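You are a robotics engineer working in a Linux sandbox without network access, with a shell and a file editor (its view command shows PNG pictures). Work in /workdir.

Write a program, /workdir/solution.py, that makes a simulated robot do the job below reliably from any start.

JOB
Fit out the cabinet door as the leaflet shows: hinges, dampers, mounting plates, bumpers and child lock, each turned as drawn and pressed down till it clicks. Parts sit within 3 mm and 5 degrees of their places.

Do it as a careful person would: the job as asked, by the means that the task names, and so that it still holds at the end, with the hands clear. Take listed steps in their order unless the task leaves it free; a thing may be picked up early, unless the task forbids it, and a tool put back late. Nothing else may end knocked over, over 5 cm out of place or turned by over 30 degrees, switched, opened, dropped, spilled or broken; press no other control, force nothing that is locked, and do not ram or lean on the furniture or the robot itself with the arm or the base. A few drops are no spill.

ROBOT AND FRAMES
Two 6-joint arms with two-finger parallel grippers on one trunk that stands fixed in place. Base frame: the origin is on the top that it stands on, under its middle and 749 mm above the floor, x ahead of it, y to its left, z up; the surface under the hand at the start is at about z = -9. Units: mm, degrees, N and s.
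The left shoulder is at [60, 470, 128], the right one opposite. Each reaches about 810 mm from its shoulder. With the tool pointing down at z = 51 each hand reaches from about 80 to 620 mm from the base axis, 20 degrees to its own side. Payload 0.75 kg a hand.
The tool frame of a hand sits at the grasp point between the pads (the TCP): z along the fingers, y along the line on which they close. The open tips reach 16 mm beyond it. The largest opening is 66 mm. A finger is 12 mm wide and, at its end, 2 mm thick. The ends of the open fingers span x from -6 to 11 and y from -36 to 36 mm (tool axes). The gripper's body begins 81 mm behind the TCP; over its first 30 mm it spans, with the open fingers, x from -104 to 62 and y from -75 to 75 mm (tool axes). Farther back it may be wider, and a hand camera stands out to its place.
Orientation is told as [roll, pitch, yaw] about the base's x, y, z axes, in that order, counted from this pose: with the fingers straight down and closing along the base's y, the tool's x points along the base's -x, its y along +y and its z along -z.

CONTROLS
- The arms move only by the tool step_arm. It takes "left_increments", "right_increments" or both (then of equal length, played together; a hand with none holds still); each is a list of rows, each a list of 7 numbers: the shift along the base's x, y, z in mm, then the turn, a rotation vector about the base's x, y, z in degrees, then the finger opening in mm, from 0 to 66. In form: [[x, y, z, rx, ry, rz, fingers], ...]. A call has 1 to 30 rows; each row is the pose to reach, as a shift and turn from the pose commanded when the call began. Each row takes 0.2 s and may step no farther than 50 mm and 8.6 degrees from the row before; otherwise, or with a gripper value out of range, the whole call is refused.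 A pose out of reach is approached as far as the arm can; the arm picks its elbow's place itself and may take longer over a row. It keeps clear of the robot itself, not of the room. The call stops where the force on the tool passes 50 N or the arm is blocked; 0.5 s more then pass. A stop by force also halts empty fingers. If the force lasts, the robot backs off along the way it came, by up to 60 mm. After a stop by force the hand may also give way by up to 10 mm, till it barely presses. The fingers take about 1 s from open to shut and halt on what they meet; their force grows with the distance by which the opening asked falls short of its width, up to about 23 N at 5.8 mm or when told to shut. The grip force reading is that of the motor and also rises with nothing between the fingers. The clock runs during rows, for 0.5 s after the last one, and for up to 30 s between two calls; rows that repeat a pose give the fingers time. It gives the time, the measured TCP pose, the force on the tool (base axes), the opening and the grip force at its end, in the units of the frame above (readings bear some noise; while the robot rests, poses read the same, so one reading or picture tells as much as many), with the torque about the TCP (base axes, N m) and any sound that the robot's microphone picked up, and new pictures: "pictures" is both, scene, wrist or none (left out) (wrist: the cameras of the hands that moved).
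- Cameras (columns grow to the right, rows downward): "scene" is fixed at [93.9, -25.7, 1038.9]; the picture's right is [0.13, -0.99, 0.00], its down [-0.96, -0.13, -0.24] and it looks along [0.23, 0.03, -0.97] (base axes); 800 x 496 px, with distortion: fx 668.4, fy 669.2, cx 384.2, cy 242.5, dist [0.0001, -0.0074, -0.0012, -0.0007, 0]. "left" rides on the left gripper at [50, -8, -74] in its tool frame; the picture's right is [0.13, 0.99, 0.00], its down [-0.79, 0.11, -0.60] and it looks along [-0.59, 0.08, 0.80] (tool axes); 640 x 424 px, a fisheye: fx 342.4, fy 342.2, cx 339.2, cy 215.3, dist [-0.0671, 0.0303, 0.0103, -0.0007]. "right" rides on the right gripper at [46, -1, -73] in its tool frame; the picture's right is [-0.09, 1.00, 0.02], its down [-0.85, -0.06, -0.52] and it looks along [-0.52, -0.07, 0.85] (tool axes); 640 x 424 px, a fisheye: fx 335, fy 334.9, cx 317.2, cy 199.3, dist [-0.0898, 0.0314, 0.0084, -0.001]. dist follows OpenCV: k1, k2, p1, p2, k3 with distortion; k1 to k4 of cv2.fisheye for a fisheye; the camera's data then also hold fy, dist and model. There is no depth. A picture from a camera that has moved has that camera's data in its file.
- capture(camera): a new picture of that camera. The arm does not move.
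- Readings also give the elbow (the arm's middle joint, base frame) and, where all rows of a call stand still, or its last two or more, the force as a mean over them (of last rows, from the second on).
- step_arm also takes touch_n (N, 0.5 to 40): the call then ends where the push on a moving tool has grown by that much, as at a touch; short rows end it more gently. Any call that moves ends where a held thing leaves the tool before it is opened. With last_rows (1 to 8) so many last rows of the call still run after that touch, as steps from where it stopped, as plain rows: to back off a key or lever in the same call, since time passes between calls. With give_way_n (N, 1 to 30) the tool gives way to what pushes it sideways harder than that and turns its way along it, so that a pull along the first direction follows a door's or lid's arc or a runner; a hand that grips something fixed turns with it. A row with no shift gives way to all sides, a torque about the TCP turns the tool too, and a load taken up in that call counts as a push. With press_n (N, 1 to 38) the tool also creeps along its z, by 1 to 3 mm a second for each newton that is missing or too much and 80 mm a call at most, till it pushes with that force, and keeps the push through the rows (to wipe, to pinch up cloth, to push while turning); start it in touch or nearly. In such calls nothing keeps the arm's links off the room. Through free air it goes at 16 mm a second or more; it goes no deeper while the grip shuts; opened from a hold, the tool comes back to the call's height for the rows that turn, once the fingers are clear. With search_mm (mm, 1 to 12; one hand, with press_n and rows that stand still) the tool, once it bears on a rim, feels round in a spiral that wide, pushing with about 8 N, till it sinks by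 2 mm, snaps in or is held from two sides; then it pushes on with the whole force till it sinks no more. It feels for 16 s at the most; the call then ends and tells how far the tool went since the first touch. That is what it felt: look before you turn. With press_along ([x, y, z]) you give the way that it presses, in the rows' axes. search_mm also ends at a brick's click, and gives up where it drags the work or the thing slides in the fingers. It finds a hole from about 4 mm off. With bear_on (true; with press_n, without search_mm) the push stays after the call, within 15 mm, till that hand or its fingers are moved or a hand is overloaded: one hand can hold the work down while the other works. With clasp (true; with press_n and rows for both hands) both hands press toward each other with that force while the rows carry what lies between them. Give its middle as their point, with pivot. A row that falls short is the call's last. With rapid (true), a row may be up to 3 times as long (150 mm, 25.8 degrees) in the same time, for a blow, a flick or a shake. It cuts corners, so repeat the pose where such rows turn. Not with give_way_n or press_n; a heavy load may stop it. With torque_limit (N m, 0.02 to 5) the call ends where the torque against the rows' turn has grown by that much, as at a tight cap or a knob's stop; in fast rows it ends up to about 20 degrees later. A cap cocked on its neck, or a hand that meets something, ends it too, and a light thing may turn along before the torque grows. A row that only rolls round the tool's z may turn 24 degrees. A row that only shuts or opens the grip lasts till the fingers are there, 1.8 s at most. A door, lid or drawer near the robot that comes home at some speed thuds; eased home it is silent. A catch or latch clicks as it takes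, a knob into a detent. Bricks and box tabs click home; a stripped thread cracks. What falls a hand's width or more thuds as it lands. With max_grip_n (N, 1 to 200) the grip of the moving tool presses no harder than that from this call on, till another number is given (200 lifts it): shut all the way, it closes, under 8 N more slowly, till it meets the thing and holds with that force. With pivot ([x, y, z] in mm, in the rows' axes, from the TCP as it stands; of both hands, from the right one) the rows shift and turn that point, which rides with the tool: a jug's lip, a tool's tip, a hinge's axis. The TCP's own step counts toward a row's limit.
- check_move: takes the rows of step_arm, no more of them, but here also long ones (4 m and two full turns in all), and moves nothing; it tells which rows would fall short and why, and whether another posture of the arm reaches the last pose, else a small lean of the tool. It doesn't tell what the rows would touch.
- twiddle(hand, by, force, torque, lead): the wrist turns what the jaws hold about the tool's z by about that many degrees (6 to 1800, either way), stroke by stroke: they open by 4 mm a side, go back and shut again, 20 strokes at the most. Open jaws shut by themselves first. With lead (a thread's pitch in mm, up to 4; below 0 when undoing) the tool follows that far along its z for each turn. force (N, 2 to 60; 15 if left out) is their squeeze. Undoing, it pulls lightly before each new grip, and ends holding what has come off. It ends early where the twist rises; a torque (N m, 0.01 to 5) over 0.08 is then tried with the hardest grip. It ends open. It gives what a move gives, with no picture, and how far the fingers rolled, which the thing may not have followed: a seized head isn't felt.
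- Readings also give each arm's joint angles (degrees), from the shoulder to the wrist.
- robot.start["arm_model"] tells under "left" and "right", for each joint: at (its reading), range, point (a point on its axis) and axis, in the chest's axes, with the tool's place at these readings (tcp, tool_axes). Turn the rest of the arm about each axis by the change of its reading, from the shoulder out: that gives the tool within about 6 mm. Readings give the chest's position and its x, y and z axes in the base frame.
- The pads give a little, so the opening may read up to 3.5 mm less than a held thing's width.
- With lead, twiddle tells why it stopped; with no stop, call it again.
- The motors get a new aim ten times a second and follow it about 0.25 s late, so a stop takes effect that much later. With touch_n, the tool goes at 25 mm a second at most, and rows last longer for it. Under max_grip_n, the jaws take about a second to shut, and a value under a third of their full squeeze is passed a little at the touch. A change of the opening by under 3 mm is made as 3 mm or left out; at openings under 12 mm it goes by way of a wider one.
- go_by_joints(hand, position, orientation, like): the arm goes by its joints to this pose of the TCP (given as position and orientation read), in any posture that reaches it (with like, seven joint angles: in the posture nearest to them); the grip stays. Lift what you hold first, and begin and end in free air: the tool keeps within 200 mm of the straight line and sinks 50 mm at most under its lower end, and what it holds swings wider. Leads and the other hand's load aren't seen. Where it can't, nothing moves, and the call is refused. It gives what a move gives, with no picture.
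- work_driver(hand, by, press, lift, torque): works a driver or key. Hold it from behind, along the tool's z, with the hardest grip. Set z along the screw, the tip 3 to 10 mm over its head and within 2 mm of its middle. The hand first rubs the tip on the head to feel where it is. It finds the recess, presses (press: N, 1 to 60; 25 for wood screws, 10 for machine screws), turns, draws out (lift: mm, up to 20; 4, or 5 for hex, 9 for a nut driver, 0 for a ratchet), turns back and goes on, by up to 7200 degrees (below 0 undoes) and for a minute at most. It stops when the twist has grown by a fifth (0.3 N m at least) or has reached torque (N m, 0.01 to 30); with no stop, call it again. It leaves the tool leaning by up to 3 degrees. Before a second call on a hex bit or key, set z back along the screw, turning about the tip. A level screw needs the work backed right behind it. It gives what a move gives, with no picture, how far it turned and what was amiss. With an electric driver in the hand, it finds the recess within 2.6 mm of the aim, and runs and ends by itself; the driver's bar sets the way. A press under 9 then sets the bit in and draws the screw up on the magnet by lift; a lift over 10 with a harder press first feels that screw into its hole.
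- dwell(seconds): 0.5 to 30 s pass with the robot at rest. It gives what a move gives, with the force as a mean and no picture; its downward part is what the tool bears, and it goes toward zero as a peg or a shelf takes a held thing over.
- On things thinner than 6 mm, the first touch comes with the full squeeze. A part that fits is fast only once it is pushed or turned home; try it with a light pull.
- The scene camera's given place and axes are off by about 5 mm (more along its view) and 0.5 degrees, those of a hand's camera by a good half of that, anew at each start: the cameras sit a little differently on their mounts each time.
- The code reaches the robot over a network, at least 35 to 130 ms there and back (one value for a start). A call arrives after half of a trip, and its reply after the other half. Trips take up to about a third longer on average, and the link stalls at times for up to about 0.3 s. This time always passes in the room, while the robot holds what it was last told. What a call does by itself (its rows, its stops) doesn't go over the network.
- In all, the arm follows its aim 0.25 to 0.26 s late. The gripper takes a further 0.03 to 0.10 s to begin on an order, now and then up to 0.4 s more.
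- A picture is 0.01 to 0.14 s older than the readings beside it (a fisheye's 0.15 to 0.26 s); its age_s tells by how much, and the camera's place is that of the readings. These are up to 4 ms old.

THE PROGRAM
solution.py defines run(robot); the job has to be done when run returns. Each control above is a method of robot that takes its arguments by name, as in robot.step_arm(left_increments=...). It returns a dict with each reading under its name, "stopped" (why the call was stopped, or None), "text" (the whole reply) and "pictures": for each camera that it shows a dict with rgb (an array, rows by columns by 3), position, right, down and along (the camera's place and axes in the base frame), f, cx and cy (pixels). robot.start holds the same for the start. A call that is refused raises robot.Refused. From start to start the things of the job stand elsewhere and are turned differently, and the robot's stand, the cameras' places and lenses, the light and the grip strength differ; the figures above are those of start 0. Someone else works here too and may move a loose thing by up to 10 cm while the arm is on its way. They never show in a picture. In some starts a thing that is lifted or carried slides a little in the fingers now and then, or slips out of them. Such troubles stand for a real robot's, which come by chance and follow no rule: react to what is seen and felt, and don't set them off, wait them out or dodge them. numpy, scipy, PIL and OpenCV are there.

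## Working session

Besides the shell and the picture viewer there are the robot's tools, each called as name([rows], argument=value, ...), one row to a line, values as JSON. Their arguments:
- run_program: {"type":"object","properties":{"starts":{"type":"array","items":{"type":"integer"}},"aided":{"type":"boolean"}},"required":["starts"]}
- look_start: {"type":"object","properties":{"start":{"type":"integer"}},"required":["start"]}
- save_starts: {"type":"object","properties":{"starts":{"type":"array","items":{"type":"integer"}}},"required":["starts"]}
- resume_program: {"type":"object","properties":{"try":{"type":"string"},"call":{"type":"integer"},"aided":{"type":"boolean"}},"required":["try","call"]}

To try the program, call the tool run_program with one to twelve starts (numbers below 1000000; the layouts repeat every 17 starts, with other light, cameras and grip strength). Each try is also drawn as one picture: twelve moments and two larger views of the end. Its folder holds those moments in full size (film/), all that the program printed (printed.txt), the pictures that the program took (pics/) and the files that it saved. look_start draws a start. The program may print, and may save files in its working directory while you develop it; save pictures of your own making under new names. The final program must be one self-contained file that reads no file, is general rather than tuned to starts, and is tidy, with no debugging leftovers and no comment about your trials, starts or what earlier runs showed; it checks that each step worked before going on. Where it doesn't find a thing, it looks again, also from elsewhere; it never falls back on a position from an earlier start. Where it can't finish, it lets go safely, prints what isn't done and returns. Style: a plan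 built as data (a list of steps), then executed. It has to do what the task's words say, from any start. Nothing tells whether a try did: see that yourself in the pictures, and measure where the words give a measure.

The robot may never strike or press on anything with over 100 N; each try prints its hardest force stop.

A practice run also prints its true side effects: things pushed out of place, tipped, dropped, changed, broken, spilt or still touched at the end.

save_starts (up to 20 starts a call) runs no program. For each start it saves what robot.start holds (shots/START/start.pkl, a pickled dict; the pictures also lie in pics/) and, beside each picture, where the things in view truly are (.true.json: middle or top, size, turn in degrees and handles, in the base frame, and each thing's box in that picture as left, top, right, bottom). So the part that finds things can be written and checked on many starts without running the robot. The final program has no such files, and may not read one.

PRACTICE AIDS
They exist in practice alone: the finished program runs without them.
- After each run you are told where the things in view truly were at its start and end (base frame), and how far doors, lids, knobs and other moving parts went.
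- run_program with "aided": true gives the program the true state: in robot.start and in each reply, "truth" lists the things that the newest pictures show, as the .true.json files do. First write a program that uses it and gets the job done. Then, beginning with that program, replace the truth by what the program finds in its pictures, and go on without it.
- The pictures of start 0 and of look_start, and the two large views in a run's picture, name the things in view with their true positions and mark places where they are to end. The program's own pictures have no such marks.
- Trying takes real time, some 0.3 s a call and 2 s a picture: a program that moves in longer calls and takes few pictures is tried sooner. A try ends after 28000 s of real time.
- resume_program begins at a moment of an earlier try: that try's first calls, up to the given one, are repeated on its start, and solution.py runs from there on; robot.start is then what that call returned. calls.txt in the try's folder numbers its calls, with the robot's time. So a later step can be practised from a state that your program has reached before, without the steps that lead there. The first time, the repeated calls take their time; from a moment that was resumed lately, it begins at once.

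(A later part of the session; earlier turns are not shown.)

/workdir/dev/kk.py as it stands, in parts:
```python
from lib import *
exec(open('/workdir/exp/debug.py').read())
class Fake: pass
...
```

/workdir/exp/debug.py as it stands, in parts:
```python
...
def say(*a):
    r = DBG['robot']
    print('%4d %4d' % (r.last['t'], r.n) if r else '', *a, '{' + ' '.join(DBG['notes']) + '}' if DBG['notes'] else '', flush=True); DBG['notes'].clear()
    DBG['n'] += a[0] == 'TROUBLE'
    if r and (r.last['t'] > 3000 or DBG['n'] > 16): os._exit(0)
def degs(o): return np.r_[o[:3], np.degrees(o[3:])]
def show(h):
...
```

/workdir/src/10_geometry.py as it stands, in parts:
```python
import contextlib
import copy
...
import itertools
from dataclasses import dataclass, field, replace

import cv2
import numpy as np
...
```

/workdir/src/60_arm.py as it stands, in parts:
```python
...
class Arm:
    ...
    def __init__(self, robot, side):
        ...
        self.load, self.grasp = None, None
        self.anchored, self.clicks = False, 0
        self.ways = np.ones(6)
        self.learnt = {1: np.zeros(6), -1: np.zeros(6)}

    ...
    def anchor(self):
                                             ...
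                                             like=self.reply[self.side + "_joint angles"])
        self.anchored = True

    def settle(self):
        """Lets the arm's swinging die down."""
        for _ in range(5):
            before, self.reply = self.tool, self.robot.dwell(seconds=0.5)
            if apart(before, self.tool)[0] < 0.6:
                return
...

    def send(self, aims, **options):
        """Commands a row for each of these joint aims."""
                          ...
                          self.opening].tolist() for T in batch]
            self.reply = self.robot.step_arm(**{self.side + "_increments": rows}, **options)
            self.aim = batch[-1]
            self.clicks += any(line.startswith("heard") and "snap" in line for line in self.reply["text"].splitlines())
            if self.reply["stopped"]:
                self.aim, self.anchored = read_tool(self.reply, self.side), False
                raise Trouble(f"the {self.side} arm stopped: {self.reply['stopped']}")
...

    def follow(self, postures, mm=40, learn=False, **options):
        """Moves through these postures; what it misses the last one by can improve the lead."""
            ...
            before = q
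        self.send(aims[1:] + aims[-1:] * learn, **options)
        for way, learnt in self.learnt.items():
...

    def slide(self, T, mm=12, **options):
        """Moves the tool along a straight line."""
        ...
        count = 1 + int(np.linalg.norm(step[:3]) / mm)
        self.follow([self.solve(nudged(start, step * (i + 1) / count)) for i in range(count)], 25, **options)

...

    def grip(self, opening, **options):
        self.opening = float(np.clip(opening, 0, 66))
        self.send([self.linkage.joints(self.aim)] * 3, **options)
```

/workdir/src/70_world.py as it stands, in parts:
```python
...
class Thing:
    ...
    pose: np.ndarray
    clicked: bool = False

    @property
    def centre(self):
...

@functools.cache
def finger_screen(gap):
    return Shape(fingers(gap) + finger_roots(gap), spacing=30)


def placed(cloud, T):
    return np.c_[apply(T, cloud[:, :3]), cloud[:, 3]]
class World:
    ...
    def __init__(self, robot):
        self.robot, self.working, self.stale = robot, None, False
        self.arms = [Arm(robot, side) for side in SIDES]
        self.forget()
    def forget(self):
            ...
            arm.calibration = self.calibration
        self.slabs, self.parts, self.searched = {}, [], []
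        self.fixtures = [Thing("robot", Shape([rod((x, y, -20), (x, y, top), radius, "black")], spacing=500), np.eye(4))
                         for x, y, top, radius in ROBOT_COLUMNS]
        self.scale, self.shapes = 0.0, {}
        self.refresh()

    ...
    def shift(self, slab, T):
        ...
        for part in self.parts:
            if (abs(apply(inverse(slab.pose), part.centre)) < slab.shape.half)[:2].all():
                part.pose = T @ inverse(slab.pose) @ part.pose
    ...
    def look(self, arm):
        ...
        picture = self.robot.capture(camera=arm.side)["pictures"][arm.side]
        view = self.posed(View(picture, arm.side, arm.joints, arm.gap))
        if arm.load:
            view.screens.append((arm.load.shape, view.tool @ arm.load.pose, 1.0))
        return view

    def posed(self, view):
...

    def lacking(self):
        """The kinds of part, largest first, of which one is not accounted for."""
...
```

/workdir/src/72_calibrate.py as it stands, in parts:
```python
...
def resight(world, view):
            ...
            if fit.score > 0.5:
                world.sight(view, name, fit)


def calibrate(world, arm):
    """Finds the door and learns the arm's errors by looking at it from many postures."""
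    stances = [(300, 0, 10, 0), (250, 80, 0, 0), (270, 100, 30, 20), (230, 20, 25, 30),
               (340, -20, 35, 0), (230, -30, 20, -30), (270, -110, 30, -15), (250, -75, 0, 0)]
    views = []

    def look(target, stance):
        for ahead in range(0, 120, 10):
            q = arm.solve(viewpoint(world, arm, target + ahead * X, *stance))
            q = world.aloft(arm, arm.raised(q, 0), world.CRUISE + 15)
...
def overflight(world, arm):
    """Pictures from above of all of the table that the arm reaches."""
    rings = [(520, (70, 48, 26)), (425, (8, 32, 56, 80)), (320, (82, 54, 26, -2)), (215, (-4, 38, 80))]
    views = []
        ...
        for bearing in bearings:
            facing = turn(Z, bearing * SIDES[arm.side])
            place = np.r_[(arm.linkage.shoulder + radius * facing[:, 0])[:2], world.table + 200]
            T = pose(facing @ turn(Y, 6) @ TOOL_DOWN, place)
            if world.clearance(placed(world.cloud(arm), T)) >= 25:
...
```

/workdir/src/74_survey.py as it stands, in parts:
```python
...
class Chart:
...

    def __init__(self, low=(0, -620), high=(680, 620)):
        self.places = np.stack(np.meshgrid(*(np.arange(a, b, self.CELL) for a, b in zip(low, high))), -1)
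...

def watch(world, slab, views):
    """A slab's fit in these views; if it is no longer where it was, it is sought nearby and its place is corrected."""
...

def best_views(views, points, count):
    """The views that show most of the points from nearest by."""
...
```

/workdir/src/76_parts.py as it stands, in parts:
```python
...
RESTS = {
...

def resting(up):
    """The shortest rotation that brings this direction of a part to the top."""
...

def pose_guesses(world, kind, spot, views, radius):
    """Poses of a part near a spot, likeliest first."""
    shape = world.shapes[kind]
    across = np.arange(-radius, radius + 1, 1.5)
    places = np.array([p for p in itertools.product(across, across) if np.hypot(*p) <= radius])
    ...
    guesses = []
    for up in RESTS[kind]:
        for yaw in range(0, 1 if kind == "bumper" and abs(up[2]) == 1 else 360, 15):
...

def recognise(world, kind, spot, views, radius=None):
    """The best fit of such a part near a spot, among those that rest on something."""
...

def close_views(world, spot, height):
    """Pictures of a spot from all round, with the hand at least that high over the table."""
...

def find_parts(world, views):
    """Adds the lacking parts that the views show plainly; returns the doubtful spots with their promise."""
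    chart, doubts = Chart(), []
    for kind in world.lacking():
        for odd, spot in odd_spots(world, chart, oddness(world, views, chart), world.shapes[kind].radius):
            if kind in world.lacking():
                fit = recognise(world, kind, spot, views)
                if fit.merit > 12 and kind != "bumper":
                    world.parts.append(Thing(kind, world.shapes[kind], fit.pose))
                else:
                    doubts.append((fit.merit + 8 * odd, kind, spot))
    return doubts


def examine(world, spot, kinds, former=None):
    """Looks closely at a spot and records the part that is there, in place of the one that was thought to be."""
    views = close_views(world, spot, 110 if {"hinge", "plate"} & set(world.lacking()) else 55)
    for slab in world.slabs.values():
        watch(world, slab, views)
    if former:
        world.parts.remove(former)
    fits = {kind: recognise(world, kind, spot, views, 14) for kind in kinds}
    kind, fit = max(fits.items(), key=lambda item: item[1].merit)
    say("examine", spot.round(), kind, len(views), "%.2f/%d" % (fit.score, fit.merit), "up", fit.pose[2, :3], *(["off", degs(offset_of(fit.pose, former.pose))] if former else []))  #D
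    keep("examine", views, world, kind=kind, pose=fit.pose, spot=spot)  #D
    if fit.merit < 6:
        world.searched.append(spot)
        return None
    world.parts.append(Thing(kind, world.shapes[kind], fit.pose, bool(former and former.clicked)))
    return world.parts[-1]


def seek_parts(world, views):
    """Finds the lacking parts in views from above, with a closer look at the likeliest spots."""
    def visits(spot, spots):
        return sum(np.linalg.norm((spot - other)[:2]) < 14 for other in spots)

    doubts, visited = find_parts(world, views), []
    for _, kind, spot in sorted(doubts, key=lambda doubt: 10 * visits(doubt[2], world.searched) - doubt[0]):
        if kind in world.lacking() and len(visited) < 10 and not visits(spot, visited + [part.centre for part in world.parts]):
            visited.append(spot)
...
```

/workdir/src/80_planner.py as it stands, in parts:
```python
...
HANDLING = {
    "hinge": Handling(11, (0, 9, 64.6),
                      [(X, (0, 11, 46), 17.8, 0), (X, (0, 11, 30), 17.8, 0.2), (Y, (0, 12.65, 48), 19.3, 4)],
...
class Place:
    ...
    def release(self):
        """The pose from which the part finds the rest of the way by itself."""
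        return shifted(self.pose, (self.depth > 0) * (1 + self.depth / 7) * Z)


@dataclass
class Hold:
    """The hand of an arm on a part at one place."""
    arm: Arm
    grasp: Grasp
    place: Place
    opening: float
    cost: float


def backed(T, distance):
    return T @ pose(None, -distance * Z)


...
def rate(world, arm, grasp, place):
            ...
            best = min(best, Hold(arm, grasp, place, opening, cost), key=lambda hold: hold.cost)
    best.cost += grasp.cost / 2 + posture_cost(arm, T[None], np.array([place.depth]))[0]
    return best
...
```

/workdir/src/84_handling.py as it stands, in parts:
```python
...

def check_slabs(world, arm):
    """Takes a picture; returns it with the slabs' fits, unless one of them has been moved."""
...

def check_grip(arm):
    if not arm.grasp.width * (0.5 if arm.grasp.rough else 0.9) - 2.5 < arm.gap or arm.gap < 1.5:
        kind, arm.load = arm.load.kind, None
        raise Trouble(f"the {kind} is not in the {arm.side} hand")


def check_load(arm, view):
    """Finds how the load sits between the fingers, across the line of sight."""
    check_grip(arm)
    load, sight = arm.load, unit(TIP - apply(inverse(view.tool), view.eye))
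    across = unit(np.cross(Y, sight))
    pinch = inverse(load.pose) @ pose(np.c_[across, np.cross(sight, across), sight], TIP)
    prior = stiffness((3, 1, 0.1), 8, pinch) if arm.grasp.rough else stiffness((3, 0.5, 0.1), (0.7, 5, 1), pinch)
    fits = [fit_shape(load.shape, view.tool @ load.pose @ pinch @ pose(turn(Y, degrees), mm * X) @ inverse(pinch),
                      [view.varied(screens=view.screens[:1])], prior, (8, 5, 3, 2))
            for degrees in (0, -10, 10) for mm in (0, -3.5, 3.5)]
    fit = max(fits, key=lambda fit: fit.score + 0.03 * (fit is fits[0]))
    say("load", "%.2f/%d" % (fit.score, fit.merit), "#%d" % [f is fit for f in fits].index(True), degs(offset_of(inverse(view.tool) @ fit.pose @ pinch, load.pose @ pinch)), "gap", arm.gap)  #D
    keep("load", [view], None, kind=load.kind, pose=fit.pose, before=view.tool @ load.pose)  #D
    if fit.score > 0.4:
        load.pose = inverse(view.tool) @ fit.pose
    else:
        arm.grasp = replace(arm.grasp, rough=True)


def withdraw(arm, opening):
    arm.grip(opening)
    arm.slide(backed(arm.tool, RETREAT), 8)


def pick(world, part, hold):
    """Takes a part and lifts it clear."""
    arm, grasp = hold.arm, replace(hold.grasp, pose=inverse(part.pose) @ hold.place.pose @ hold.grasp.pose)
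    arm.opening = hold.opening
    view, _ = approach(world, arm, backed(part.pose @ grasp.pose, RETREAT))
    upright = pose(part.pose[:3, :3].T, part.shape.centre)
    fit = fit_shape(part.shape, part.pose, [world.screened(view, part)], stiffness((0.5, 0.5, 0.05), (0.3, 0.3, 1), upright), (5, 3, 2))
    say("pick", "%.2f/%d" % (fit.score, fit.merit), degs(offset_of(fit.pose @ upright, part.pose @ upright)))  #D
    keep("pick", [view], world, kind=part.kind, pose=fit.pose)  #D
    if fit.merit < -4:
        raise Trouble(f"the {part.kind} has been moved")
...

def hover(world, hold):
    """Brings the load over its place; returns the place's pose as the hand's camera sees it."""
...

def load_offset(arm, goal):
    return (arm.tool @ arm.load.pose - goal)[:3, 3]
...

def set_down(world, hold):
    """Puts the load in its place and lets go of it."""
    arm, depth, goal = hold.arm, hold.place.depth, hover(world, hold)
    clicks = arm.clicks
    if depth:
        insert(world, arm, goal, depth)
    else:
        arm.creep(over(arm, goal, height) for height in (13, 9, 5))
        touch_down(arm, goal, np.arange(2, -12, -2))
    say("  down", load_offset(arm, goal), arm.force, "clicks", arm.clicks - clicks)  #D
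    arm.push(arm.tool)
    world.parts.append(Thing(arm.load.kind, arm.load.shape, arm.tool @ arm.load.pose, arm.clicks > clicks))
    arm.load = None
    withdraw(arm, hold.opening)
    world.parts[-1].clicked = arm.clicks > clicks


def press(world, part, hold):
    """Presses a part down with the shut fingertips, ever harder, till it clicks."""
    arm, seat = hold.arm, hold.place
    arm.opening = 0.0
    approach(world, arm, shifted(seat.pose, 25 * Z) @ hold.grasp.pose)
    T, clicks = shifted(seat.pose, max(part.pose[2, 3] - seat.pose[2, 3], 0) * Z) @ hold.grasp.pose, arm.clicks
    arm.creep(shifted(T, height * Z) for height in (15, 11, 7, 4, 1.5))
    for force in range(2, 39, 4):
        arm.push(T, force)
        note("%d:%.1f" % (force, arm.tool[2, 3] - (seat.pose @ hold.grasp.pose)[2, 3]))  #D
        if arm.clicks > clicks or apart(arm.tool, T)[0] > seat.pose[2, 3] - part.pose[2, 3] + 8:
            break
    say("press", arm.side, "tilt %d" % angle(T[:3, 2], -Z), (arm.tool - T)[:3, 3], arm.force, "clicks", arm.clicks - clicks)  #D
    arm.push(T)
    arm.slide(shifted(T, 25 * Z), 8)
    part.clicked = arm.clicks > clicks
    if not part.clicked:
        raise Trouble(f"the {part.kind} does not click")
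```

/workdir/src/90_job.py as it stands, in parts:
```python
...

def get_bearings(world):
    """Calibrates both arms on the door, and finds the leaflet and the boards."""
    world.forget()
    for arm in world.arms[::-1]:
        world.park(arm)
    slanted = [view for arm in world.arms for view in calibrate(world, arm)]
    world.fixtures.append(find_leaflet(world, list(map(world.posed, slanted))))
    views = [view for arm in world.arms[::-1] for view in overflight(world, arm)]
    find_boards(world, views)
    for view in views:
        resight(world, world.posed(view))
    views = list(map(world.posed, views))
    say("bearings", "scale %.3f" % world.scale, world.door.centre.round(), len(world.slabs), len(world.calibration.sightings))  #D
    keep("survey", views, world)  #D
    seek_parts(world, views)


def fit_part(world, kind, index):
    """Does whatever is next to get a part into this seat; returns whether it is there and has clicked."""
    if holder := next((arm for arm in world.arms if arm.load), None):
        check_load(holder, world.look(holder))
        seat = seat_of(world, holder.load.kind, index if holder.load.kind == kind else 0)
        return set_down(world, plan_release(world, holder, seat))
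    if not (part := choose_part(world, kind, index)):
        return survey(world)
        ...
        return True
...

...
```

View /workdir/tmp/m.png

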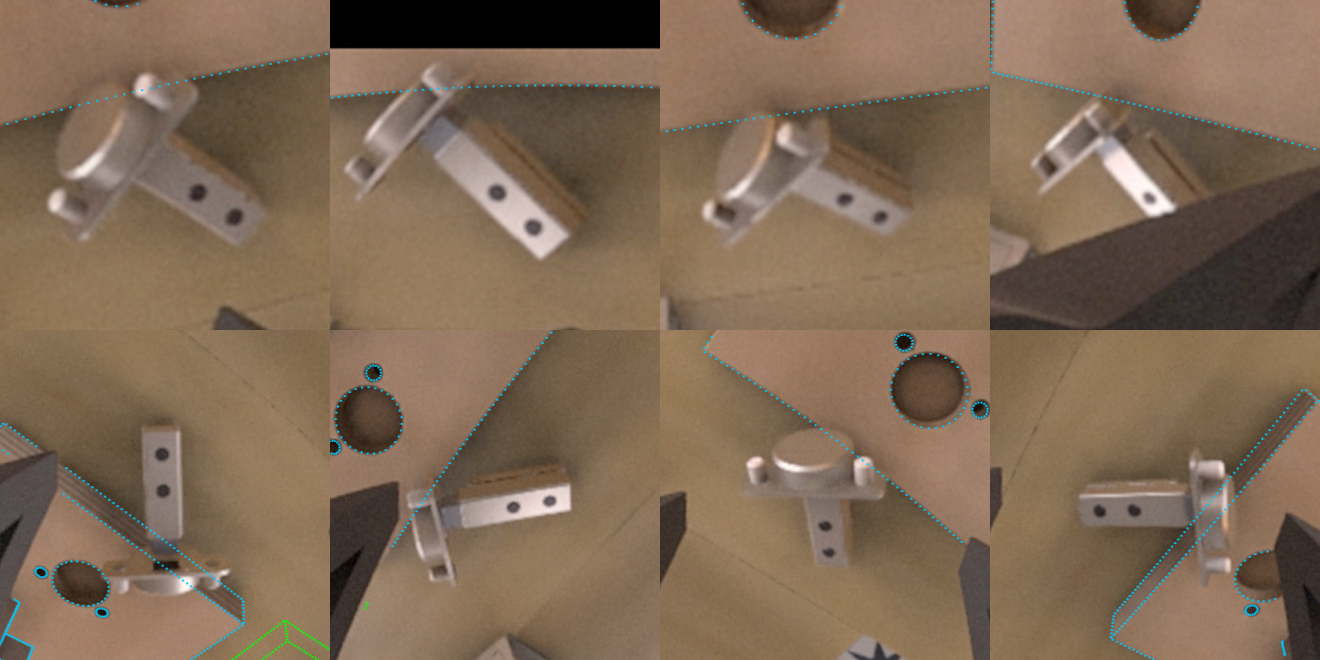

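```bash
cd /workdir && cp -r src tmp/src_v2 && cd dev && cat > e1.py <<'EOF'
from ed import *
# ---- arm: sounds
edit('60_arm.py',
('''        self.anchored, self.clicks = False, 0
''','''        self.anchored, self.clicks, self.pops = False, 0, []
'''),
('''    def settle(self):
        """Lets the arm's swinging die down."""
        for _ in range(5):
            before, self.reply = self.tool, self.robot.dwell(seconds=0.5)
''','''    def take(self, reply):
        """Takes over a call's readings; counts the clicks of parts going home and notes where one came out."""
        self.reply = reply
        heard = " ".join(line for line in reply["text"].splitlines() if line.startswith("heard"))
        self.clicks += "snap" in heard
        self.pops += [apply(self.tool, TIP)] * ("pop" in heard)

    def settle(self):
        """Lets the arm's swinging die down."""
        for _ in range(5):
            before = self.tool
            self.take(self.robot.dwell(seconds=0.5))
'''),
('''            self.reply = self.robot.step_arm(**{self.side + "_increments": rows}, **options)
            self.aim = batch[-1]
            self.clicks += any(line.startswith("heard") and "snap" in line for line in self.reply["text"].splitlines())
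''','''            self.take(self.robot.step_arm(**{self.side + "_increments": rows}))
            self.aim = batch[-1]
'''),
('def send(self, aims, **options)','def send(self, aims)'),
('learn=False, **options)','learn=False)'),
('aims[-1:] * learn, **options)','aims[-1:] * learn)'),
('mm=12, **options)','mm=12)'),
('25, **options)','25)'),
('def grip(self, opening, **options)','def grip(self, opening)'),
('* 3, **options)','* 3)'))
# ---- world
edit('70_world.py',
('''    clicked: bool = False
''','''    clicked: bool = False
    presses: int = 0
'''),
('self.slabs, self.parts, self.searched = {}, [], []','self.slabs, self.parts, self.searched, self.failures = {}, [], [], []'),
('''        view = self.posed(View(picture, arm.side, arm.joints, arm.gap))
        if arm.load:
            view.screens.append((arm.load.shape, view.tool @ arm.load.pose, 1.0))
        return view
''','''        view = self.posed(View(picture, arm.side, arm.joints, arm.gap))
        if arm.load:
            view.screens.append((arm.load.shape, view.tool @ arm.load.pose, 1.0))
        return view
'''),
('''    def lacking(self):''','''    def searches(self, spot):
        """How often a spot has been searched in vain."""
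        return sum(np.linalg.norm((spot - other)[:2]) < 14 for other in self.searched)

    def lacking(self):'''))
edit('74_survey.py',('low=(0, -620), high=(680, 620)','low=(0, -590), high=(640, 590)'))
between('74_survey.py','def watch(','def best_views','''def locate(world, slab, views):
    """A slab's fit near its last place, or None if the views show too little of that."""
    shape, level = slab.shape, stiffness((5, 5, 0.02), (0.01, 0.01, 2))
    views = [world.screened(view, slab) for view in best_views(views, apply(slab.pose, shape.cloud[::9, :3]), 6)]
    still = fit_shape(shape, slab.pose, views, stiffness((1, 1, 0.02), (0.01, 0.01, 0.3)), (4, 3, 2))
    if still.support - still.merit < 12:
        return None
    fits = [fit_shape(shape, slab.pose, views, level, (14, 8, 4, 2))]
    if fits[0].score < 0.68:
        chart = Chart(slab.centre[:2] - shape.radius - 120, slab.centre[:2] + shape.radius + 120)
        top = (DOOR_TOP if slab.kind == "door" else BOARD_TOP) * world.scale
        rim = abs(shape.points[:, 2] - top) < 0.1
        edges = chart.edges(views, world.table + top, lambda image: image)
        for other in set(world.slabs.values()) - {slab}:
            edges[chart.over(other, 3)] = 0
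        _, T = chart.match(edges, shape.points[rim], shape.tangents[rim], heading(slab.pose) + np.arange(-45, 46, 1.5))
        fits.append(fit_shape(shape, shifted(T, world.table * Z), views, level, (10, 6, 3, 2)))
    best = max(fits, key=lambda fit: fit.merit)
    note(slab.kind[0] + " %.2f/%d" % (still.score, still.merit))  #D
    return best if best.score > 0.55 and best.merit > max(1.2 * still.merit, 0) + 8 else still


def watch(world, views):
    """Follows the slabs' small shifts; a slab that has been moved farther calls for a new survey."""
    for slab in world.slabs.values():
        if fit := locate(world, slab, views):
            way = np.linalg.norm(apply(fit.pose, slab.shape.corners) - apply(slab.pose, slab.shape.corners), axis=1).max()
            note("%.1f" % way)  #D
            if fit.score > 0.55 and fit.merit > 15:
                world.shift(slab, fit.pose)
            if fit.score < 0.27 or way > 8:
                world.stale = True
                raise Trouble(f"the {slab.kind} has been moved")


''')
# ---- parts
edit('76_parts.py',
('''def resting(up):''','''def all_round(count):
    """Directions spread evenly over a sphere."""
    z, yaw = np.linspace(1 - 1 / count, 1 / count - 1, count), 2.4 * np.arange(count)
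    return np.c_[np.sqrt(1 - z * z) * np.cos(yaw), np.sqrt(1 - z * z) * np.sin(yaw), z]


def leanings(kind):
    """The upward directions of a part that leans on something."""
    return [turn(X, degrees)[2] for degrees in range(18, 180, 18)] if kind == "bumper" else all_round(70)


def resting(up):'''),
('''def pose_guesses(world, kind, spot, views, radius):
    """Poses of a part near a spot, likeliest first."""
    shape = world.shapes[kind]
''','''def pose_guesses(world, kind, spot, views, ups):
    """Poses of a part near a spot with one of these directions upward, likeliest first."""
    shape = world.shapes[kind]
    radius = 8 + shape.radius / 2
'''),
('for up in RESTS[kind]:','for up in ups:'))
between('76_parts.py','def recognise(','def close_views','''def plausible(world, shape, T):
    """Whether a part so placed rests on something and is inside nothing."""
    gaps = world.gaps(placed(shape.cloud, T))
    cores = np.array([(*solid.centre, 0) for solid in shape.solids])
    return gaps.min() < 2.5 and np.mean(gaps < -2) < 0.08 and np.mean(world.gaps(placed(cores, T)) < -0.5) < 0.3 + 0.4 / len(cores)


def recognise(world, kind, spot, views, ups, hints=()):
    """The best fit of such a part near a spot, from the likeliest poses and from those hinted at."""
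    shape, best = world.shapes[kind], Fit(pose(None, spot))
    around = spot + np.array(list(itertools.product((-9, 9), (-9, 9), (0, 12))))
    views = [without_rims(world, view) for view in best_views([world.screened(view) for view in views], around, 4)]
    if len(views) > 1:
        count, reaches = (8, (6, 4, 2)) if len(ups) < 10 else (20, (14, 9, 6, 4, 2))
        for T in [*hints, *pose_guesses(world, kind, spot, views, ups)[:count]]:
            fit = fit_shape(shape, T, views, stiffness(3, 10, pose(None, shape.centre)), reaches)
            if fit.merit > best.merit and plausible(world, shape, fit.pose):
                best = fit
    return best


''')
between('76_parts.py','def find_parts(',None,'''def find_parts(world, views):
    """Adds the lacking parts that the views show plainly; returns the doubtful spots with their promise."""
    chart, doubts = Chart(), []
    for kind in world.lacking():
        for odd, spot in odd_spots(world, chart, oddness(world, views, chart), world.shapes[kind].radius):
            if kind in world.lacking():
                fit = recognise(world, kind, spot, views, RESTS[kind])
                part = Thing(kind, world.shapes[kind], fit.pose)
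                if fit.merit > 12 and kind != "bumper" and not world.searches(part.centre):
                    world.parts.append(part)
                else:
                    doubts.append((min(fit.merit, 15) + 8 * odd - 10 * world.searches(spot), kind, spot))
    return doubts


def examine(world, spot, former=None):
    """Looks closely at a spot and returns the part that is there: the one that was thought to be, or a lacking one."""
    views = close_views(world, spot, 110 if {"hinge", "plate"} & set(world.lacking()) else 55)
    watch(world, views)
    kinds, hints, fits = world.lacking(), [], []
    if former:
        world.parts.remove(former)
        kinds, hints = [former.kind], [former.pose]
    for ups in (RESTS.get, leanings):
        fits += [(kind, recognise(world, kind, spot, views, ups(kind), hints)) for kind in kinds]
        kind, fit = max(fits, key=lambda item: item[1].merit)
        if fit.score > 0.5 and fit.merit >= 6:
            break
    say("examine", spot.round(), kind, len(views), len(fits), "%.2f/%d" % (fit.score, fit.merit), "up", fit.pose[2, :3], *(["off", degs(offset_of(fit.pose, former.pose))] if former else []))  #D
    keep("examine", views, world, kind=kind, pose=fit.pose, spot=spot, hints=hints)  #D
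    if fit.merit < 6 or fit.score < 0.42:
        world.searched.append(spot)
        return None
    world.parts.append(replace(former, pose=fit.pose) if former else Thing(kind, world.shapes[kind], fit.pose))
    return world.parts[-1]


def seek_parts(world, views):
    """Finds the lacking parts in views from above, with a closer look at the likeliest spots."""
    visited = []
    for _, kind, spot in sorted(find_parts(world, views), key=lambda doubt: -doubt[0]):
        known = visited + [part.centre for part in world.parts]
        if kind in world.lacking() and len(visited) < 8 and all(np.linalg.norm((spot - other)[:2]) > 14 for other in known):
            visited.append(spot)
            examine(world, spot)
    say("lacking", world.lacking())  #D


def is_gone(world, part, views):
    """Whether the views show that a part is no longer where it was."""
    views = best_views([world.screened(view, part) for view in views], apply(part.pose, part.shape.cloud[::9, :3]), 4)
    return fit_shape(part.shape, part.pose, views, stiffness(1, 2), (3, 2)).merit < 0


def survey(world):
    """Looks over the whole table for what has been moved or lost."""
    views = [view for arm in world.arms for view in overflight(world, arm)]
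    keep("survey", views, world)  #D
    for slab in world.slabs.values():
        if (fit := locate(world, slab, views)) and fit.score > 0.5:
            world.shift(slab, fit.pose)
    find_boards(world, views)
    world.parts = [part for part in world.parts if part.clicked or not is_gone(world, part, views)]
    world.stale = False
    seek_parts(world, views)


''')
edit('80_planner.py',
('''    best.cost += grasp.cost / 2 +''','''    best.cost += 3 * sum(np.less(apart(T, failed), (15, 14)).all() for failed in world.failures)
    best.cost += grasp.cost / 2 +'''),
('Handling(11, (0, 9, 64.6)','Handling(11, (0, 9, 66)'),
('''    opening: float
    cost: float
''','''    opening: float
    cost: float

    @property
    def tool(self):
        return self.place.release @ self.grasp.pose
'''))
EOF
python3 e1.py && export OMP_NUM_THREADS=1 OPENBLAS_NUM_THREADS=1 && cat > a1.py <<'EOF'
from kk import *
def redo(run,n,kind=None,hint=False):
    D,w,V=kload(kf(run,n)); kind=kind or D['kind']; out=[]
    for ups in (RESTS[kind],leanings(kind)):
        t=time.time(); f=recognise(w,kind,D['spot'],V,ups,[seat_of(w,kind,i).pose for i in range(2)] if hint else []); out.append(f)
        print(run,n,kind,'%.2f/%d'%(f.score,f.merit),apply(f.pose,w.shapes[kind].centre).round(),f.pose[2,:3],'%.1fs'%(time.time()-t))
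    f=max(out,key=lambda f:f.merit)
    return [overlay(w.screened(v),[(w.shapes[kind],f.pose)],330) for v in V]
if __name__=='__main__':
    sheet(redo('018_start113',816)+redo('018_start113',776)+redo('018_start104',1459,hint=True)+redo('018_start104',1123),4)
EOF
python3 a1.py
```

```text
018_start113 816 hinge 0.00/0 [468. 302.  25.] [0. 0. 1.] 1.3s
018_start113 816 hinge 0.56/109 [457. 296.  22.] [-0.2 -1.  -0.2] 12.5s
018_start113 776 hinge 0.00/0 [452. 278.  25.] [0. 0. 1.] 1.7s
018_start113 776 hinge 0.57/111 [457. 296.  22.] [-0.2 -1.  -0.2] 16.2s
018_start104 1459 plate 0.50/45 [ 142. -123.   62.] [-0.  0.  1.] 0.7s
018_start104 1459 plate 0.50/46 [ 142. -123.   62.] [-0.  0.  1.] 6.9s
018_start104 1123 damper 0.56/58 [284. -50.  18.] [ 0.  1. -0.] 0.7s
018_start104 1123 damper 0.57/58 [284. -50.  18.] [ 0.  1. -0.] 6.2s
```

View /workdir/tmp/m.png

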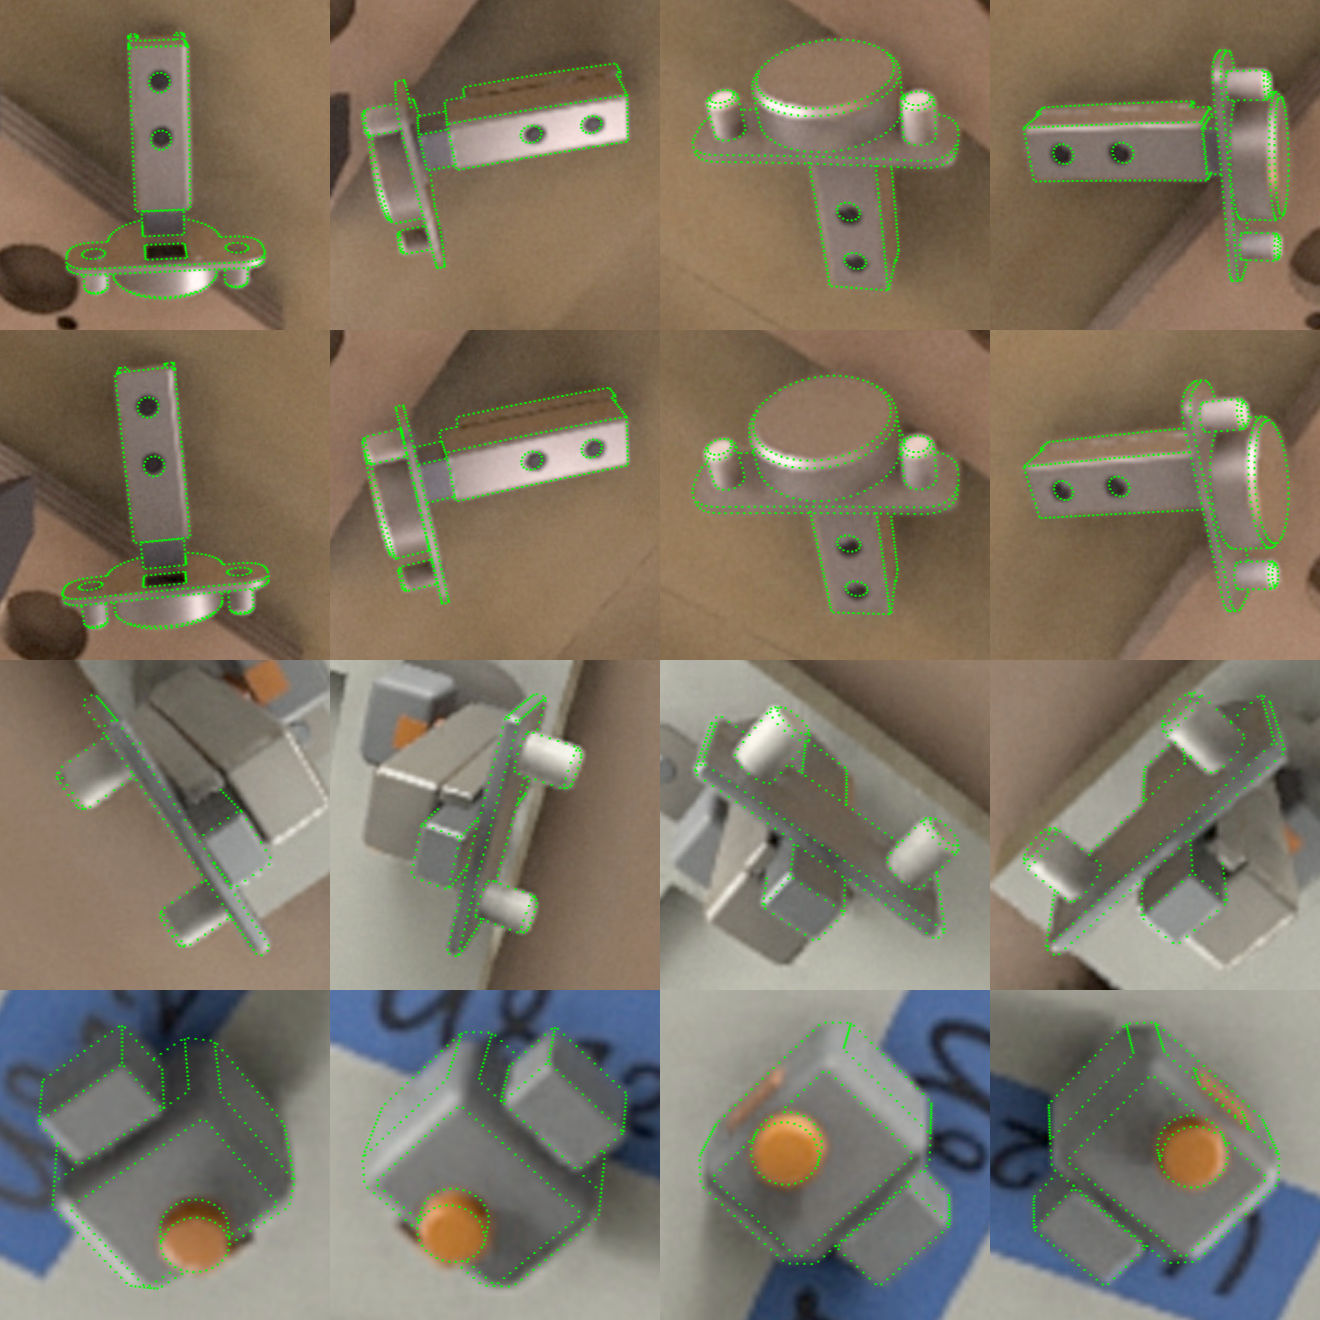

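```bash
cd /workdir/dev && cat > e2.py <<'EOF'
from ed import *
between('84_handling.py','def check_slabs','def load_offset','''def check_grip(arm):
    if arm.gap < max(arm.grasp.width * (0.5 if arm.grasp.rough else 0.9) - 2.5, 1.5):
        kind, arm.load = arm.load.kind, None
        raise Trouble(f"the {kind} has slipped out of the {arm.side} hand")


def check_load(world, arm, view):
    """Finds how the load sits between the fingers, across the line of sight."""
    check_grip(arm)
    load, sight = arm.load, unit(TIP - apply(inverse(view.tool), view.eye))
    T, across = view.tool @ load.pose, unit(np.cross(Y, sight))
    pinch = inverse(load.pose) @ pose(np.c_[across, np.cross(sight, across), sight], TIP)
    views = [view.varied(screens=view.screens[:1] + [(part.shape, part.pose, 1.5) for part in world.parts])]
    still = fit_shape(load.shape, T, views, stiffness(0.03, 0.1, pinch), (2,))
    loose = stiffness((3, 1, 0.1), 8, pinch) if arm.grasp.rough else stiffness((3, 0.5, 0.1), (0.7, 5, 1), pinch)
    slid = max((fit_shape(load.shape, T @ pinch @ pose(turn(Y, degrees), mm * X) @ inverse(pinch), views, loose, (8, 5, 3, 2))
                for degrees in (0, -10, 10) for mm in (0, -3.5, 3.5)), key=lambda fit: fit.score - apart(fit.pose, T)[1] / 250)
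    fit = slid if slid.score > still.score + 0.02 + apart(slid.pose, T)[1] / 250 else still
    say("load", "%.2f/%d" % (still.score, still.merit), "%.2f/%d" % (slid.score, slid.merit), "still" if fit is still else degs(offset_of(fit.pose @ pinch, T @ pinch)), "gap", arm.gap)  #D
    keep("load", [view], world, kind=load.kind, pose=fit.pose, before=T)  #D
    if still.support - still.merit < 8:
        return
    if fit.merit > 0:
        load.pose = inverse(view.tool) @ fit.pose
        if np.greater(apart(fit.pose @ pinch, T @ pinch), (4, 6)).any():
            raise Trouble(f"the {load.kind} has slid in the fingers")
    elif not arm.grasp.rough:
        arm.grasp.rough = True
        raise Trouble(f"the {load.kind} sits askew in the fingers")


def approach(world, arm, aim):
    """Brings the tool to the pose that aim() gives, checking from above and from there that all is as it was."""
    for height in (world.CRUISE, 0):
        q = world.aloft(arm, arm.solve(aim()), height)
        if not height or arm.pose_at(q)[2, 3] > aim()[2, 3] + 15:
            world.travel(arm, q)
            view = world.look(arm)
            watch(world, [view])
            if arm.load:
                check_load(world, arm, view)
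    return view


def withdraw(arm, opening):
    arm.grip(opening)
    arm.slide(backed(arm.tool, RETREAT), 8)


def pick(world, hold, part):
    """Takes a part and lifts it clear."""
    arm, grasp = hold.arm, replace(hold.grasp, pose=inverse(part.pose) @ hold.tool)
    arm.opening = hold.opening
    view = approach(world, arm, lambda: backed(part.pose @ grasp.pose, RETREAT))
    upright = pose(part.pose[:3, :3].T, part.shape.centre)
    fit = fit_shape(part.shape, part.pose, [world.screened(view, part)], stiffness((0.5, 0.5, 0.05), (0.3, 0.3, 1), upright), (5, 3, 2))
    say("pick", "%.2f/%d" % (fit.score, fit.merit), degs(offset_of(fit.pose @ upright, part.pose @ upright)))  #D
    keep("pick", [view], world, kind=part.kind, pose=fit.pose)  #D
    if fit.merit < -4:
        raise Trouble(f"the {part.kind} has been moved")
    if fit.merit > 3:
        part.pose = fit.pose
    arm.creep(backed(part.pose @ grasp.pose, distance) for distance in (26, 21, 16, 11, 7, 3.5, 0))
    say("  at", degs(offset_of(arm.tool @ pose(None, TIP), part.pose @ grasp.pose @ pose(None, TIP))), arm.force)  #D
    arm.grip(0)
    say("  shut", degs(offset_of(arm.tool @ pose(None, TIP), part.pose @ grasp.pose @ pose(None, TIP))), arm.force, "gap %.1f/%.1f" % (arm.gap, grasp.width))  #D
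    world.parts.remove(part)
    if arm.gap < 1.5:
        world.searched.append(part.centre)
        withdraw(arm, hold.opening)
        raise Trouble(f"the fingers missed the {part.kind}")
    miss = offset_of(arm.tool, part.pose @ grasp.pose) * [1, 0, 1, 0, 1, 0]
    arm.load = Thing(part.kind, part.shape, inverse(nudged(grasp.pose, miss)))
    arm.grasp = replace(grasp, width=arm.gap + 1, rough=grasp.rough or not -4 < arm.gap - grasp.width < 2)
    arm.slide(shifted(arm.tool, 35 * Z), 5)


def hover(world, hold):
    """Brings the load over its place; returns the place's pose as the hand's camera sees it."""
    arm, place = hold.arm, hold.place
    approach(world, arm, lambda: over(arm, place.current(), place.depth + 18))
    return place.current()


''')
between('84_handling.py','def set_down(',None,'''def set_down(world, hold):
    """Puts the load in its place and lets go of it."""
    arm, place, clicks = hold.arm, hold.place, hold.arm.clicks
    goal = place.tracker()
    approach(world, arm, lambda: over(arm, goal(), place.depth + 18))
    if place.depth:
        insert(world, arm, goal(), place.depth)
    else:
        arm.creep(over(arm, goal(), height) for height in (13, 9, 5))
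        touch_down(arm, goal(), np.arange(2, -16, -2))
    say("  down", load_offset(arm, goal()), arm.force, "clicks", arm.clicks - clicks)  #D
    arm.push(arm.tool)
    home = place.final and arm.clicks > clicks
    world.parts.append(Thing(arm.load.kind, arm.load.shape, goal() if home else arm.tool @ arm.load.pose, home))
    arm.load = None
    withdraw(arm, hold.opening)


def press(world, hold, part):
    """Presses a part down with the shut fingertips, ever harder, till it clicks or proves to be home already."""
    arm, seat, clicks = hold.arm, hold.place.tracker(), hold.arm.clicks
    arm.opening = 0.0
    approach(world, arm, lambda: shifted(seat(), 25 * Z) @ hold.grasp.pose)
    home, proud = seat() @ hold.grasp.pose, np.clip(part.pose[2, 3] - seat()[2, 3], 1, None)
    arm.creep(shifted(home, (proud + height) * Z) for height in (15, 11, 7, 4, 1.5))
    part.presses += 1
    for force in range(2, 39, 4):
        arm.push(shifted(home, proud * Z), force)
        proud = min(proud, arm.tool[2, 3] - home[2, 3])
        note("%d:%.1f" % (force, arm.tool[2, 3] - home[2, 3]))  #D
        if arm.clicks > clicks or proud < -3:
            break
    part.clicked = arm.clicks > clicks or -1.5 < proud < 0.3
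    say("press", arm.side, "tilt %d" % angle(home[:3, 2], -Z), (arm.tool - home)[:3, 3], arm.force, "clicks", arm.clicks - clicks)  #D
    part.pose = seat() if part.clicked else part.pose
    arm.push(shifted(home, max(proud, 0) * Z))
    arm.slide(shifted(home, 25 * Z), 8)
    if not part.clicked:
        raise Trouble(f"the {part.kind} does not click")


''')
between('84_handling.py','def hover(','def load_offset','')
edit('80_planner.py',
('''        return shifted(self.pose, (self.depth > 0) * (1 + self.depth / 7) * Z)
''','''        return shifted(self.pose, (self.depth > 0) * (1 + self.depth / 7) * Z)

    def tracker(self):
        """A function that gives the pose, wherever its slab is seen later on."""
        if self.slab is None:
            return lambda: self.pose
        relative = inverse(self.slab.pose) @ self.pose
        return lambda: self.slab.pose @ relative
'''),
('best.cost += 3 * sum(np.less(apart(T, failed), (15, 14)).all() for failed in world.failures)','best.cost += 0.7 * sum(np.less(apart(T, failed), (15, 14)).all() for failed in world.failures) ** 2'))
edit('70_world.py',
('< slab.shape.half)[:2]','< slab.shape.half + 6)[:2]'),
('''        self.robot, self.working, self.stale = robot, None, False
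''','''        self.robot, self.working = robot, None
'''),
('''        self.scale, self.shapes = 0.0, {}
''','''        self.scale, self.shapes, self.surveys, self.stale = 0.0, {}, 0, False
'''))
edit('60_arm.py',
('self.anchored, self.clicks','self.halted, self.clicks'),
('self.anchored = True','self.halted = False'),
('self.aim, self.anchored = read_tool(self.reply, self.side), False','self.aim, self.halted = read_tool(self.reply, self.side), True'))
edit('72_calibrate.py',
('''    """Pictures from above of all of the table that the arm reaches."""
''','''    """Pictures from above of all of the table that the arm reaches, from other places with each survey."""
    swing, twist = ((0, 0), (8, 50), (-8, -50))[world.surveys % 3]
'''),
('facing = turn(Z, bearing * SIDES[arm.side])','facing = turn(Z, (bearing + swing) * SIDES[arm.side])'),
('T = pose(facing @ turn(Y, 6) @ TOOL_DOWN, place)','T = pose(facing @ turn(Y, 6) @ turn(Z, twist) @ TOOL_DOWN, place)'),
('''            world.sight(view, name, fit)
    return views
''','''            world.sight(view, name, fit)
    return views


def verify_calibration(world, views):
    """Checks that the door shows where it should in nearly all of each arm's views."""
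    for side in SIDES:
        fits = [fit_shape(world.door.shape, world.door.pose, [view], stiffness(0.3, 0.1), (3, 2)) for view in views if view.side == side]
        say("verify", *("%.2f" % fit.score for fit in fits))  #D
        if sum(fit.score > 0.5 for fit in fits) < 7:
            raise Trouble(f"the door's pictures from the {side} hand do not agree")
'''))
edit('76_parts.py',('    world.stale = False\n','    world.surveys, world.stale = world.surveys + 1, False\n'))
edit('10_geometry.py',('import contextlib','import collections\nimport contextlib'),('from dataclasses import dataclass, field, replace\n','from dataclasses import dataclass, field, replace\nfrom typing import Callable\n'))
between('90_job.py','def get_bearings(',None,'''def get_bearings(world):
    """Calibrates both arms on the door, and finds the leaflet, the boards and the parts."""
    world.forget()
    for arm in world.arms:
        arm.anchor()
    for arm in world.arms[::-1]:
        world.park(arm)
    slanted = [view for arm in world.arms for view in calibrate(world, arm)]
    slanted = list(map(world.posed, slanted))
    verify_calibration(world, slanted)
    world.fixtures.append(find_leaflet(world, slanted))
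    views = [view for arm in world.arms[::-1] for view in overflight(world, arm)]
    watch(world, views)
    find_boards(world, views)
    for view in views:
        resight(world, world.posed(view))
    world.surveys += 1
    say("bearings", "scale %.3f" % world.scale, world.door.centre.round(), len(world.slabs), len(world.calibration.sightings))  #D
    keep("survey", views, world)  #D
    seek_parts(world, list(map(world.posed, views)))
    store(world)  #D


def has_bearings(world):
    return world.surveys > 0


def attempt(world, action, hold, *details):
    """Acts with a hold; if that goes wrong, the hold counts as worse from then on."""
    world.failures.append(hold.tool)
    action(world, hold, *details)
    world.failures.pop()


def put_aside(world, arm):
    """Sets an arm's load down on a free spot."""
    arm.grasp.rough = True
    check_load(world, arm, world.look(arm))
    attempt(world, set_down, plan_release(world, arm, seat_of(world, arm.load.kind, -1)))


def fit_part(world, kind, index):
    """Does whatever is next to get a part into this seat."""
    if arm := next((arm for arm in world.arms if arm.load), None):
        if arm.load.kind != kind:
            return put_aside(world, arm)
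        check_load(world, arm, world.look(arm))
        return attempt(world, set_down, plan_release(world, arm, seat_of(world, kind, index)))
    if not choose_part(world, kind, index):
        survey(world)
    if not (part := choose_part(world, kind, index)):
        raise Trouble(f"no {kind} is to be seen")
    if not (part := examine(world, part.centre, part)):
        raise Trouble(f"the {kind} is not where it was")
    seat = seat_of(world, kind, index)
    if sits(part, seat, 0.7 * seat.depth) and part.presses < 2:
        return attempt(world, press, plan_press(world, part, seat), part)
    if (other := obstacle(world, part, seat)) and (other := examine(world, other.centre, other)):
        hold = plan_pick(world, other, seat_of(world, other.kind, -1))
        attempt(world, pick, hold, other)
        return put_aside(world, hold.arm)
    return attempt(world, pick, plan_pick(world, part, seat_of(world, kind, index)), part)


def is_fitted(world, kind, index):
    return any(part.kind == kind and part.clicked and sits(part, seat_of(world, kind, index), 1) for part in world.parts)


def clear_hands(world):
    for arm in world.arms:
        if arm.load:
            put_aside(world, arm)
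    if world.working:
        world.park(world.working)


def hands_are_clear(world):
    return not world.working and not any(arm.load for arm in world.arms)


def recover(world):
    """Frees an arm that was stopped, and brings what is known of the things up to date."""
    for arm in world.arms:
        if arm.halted:
            arm.follow([arm.raised(arm.joints, height) for height in (15, 30, 45)], 10)
            arm.anchor()
        for place, part in itertools.product(arm.pops, world.parts):
            if np.linalg.norm(part.centre - place) < 80:
                part.clicked, part.presses = False, 0
        arm.pops.clear()
    if world.stale and has_bearings(world):
        survey(world)


@dataclass(frozen=True)
class Step:
    """A step of the job: work does whatever is next for it, done tells whether it holds."""
    name: str
    work: Callable
    done: Callable
    details: tuple = ()


PLAN = [
    Step("find the door and its parts", get_bearings, has_bearings),
    Step("fit the first hinge", fit_part, is_fitted, ("hinge", 0)),
    Step("fit the second hinge", fit_part, is_fitted, ("hinge", 1)),
    Step("fit the first damper", fit_part, is_fitted, ("damper", 0)),
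    Step("fit the second damper", fit_part, is_fitted, ("damper", 1)),
    Step("fit the first mounting plate", fit_part, is_fitted, ("plate", 0)),
    Step("fit the second mounting plate", fit_part, is_fitted, ("plate", 1)),
    Step("fit the first bumper", fit_part, is_fitted, ("bumper", 0)),
    Step("fit the second bumper", fit_part, is_fitted, ("bumper", 1)),
    Step("fit the child lock", fit_part, is_fitted, ("lock", 0)),
]
FINISH = [Step("let go and take the hands clear", clear_hands, hands_are_clear)]
PATIENCE, SETBACK = 60, 3       # the tries that a step may use up, and how many more a trouble counts for


def execute(world, plan):
    """Works at the first step that does not hold, as long as there is one; returns those that had to be left."""
    tries = collections.Counter()
    while (left := [step for step in plan if not step.done(world, *step.details)]) and tries[left[0]] < PATIENCE:
        step = left[0]
        tries[step] or say("=====", step.name)  #D
        tries[step] += 1
        try:
            recover(world)
            step.work(world, *step.details)
        except (Trouble, world.robot.Refused, ValueError) as trouble:
            tries[step] += SETBACK
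            print(f"{step.name}: {trouble}")
            troubled(trouble)  #D
    return left


def run(robot):
    robot = spy(robot)  #D
    world = World(robot)
    restore(world)  #D
    left = execute(world, PLAN) + execute(world, FINISH)
    say("END", len(left))  #D
    print("Not done: " + "; ".join(step.name for step in left) if left else "The door is fitted out.")


''')
edit('/workdir/exp/debug.py',
('''else '', flush=True); DBG['notes'].clear()''','''else '', flush=True, file=LOG() if r else None); DBG['notes'].clear()'''),
("r.last['t'] > 3000 or DBG['n'] > 16): os._exit(0)","r.last['t'] > 3600 or DBG['n'] > 9): print('ABORT', flush=True); os._exit(0)"),
('def degs(','''@functools.cache
def LOG(): return open('log.txt', 'w')
def troubled(e):
    import traceback
    say('TROUBLE', e if isinstance(e, Trouble) else traceback.format_exc())
def degs('''))
EOF
python3 e2.py && cd .. && ./build.sh dev && export OMP_NUM_THREADS=1 OPENBLAS_NUM_THREADS=1 && cd dev && cat > a2.py <<'EOF'
from kk import *
for run in ('018_start104',):
  for f in sorted(glob.glob('/workdir/runs/%s/k*_load.pkl'%run))[:46]:
    D,w,V=kload(f); arm=[a for a in w.arms if a.load][0]; arm.reply={**arm.reply,arm.side+'_finger_gap':V[0].gap}
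    print(f[-14:-9],end=' ')
    try: check_load(w,arm,V[0])
    except Trouble as t: print('   ',t)
EOF
python3 a2.py
```

```text
2279 solution.py
k0203 Traceback (most recent call last):
  File "/workdir/dev/a2.py", line 6, in <module>
    try: check_load(w,arm,V[0])
         ~~~~~~~~~~^^^^^^^^^^^^
  File "/workdir/src/84_handling.py", line 21, in check_load
    say("load", "%.2f/%d" % (still.score, still.merit), "%.2f/%d" % (slid.score, slid.merit), "still" if fit is still else degs(offset_of(fit.pose @ pinch, T @ pinch)), "gap", arm.gap)  #D
    ^^^
NameError: name 'say' is not defined
```

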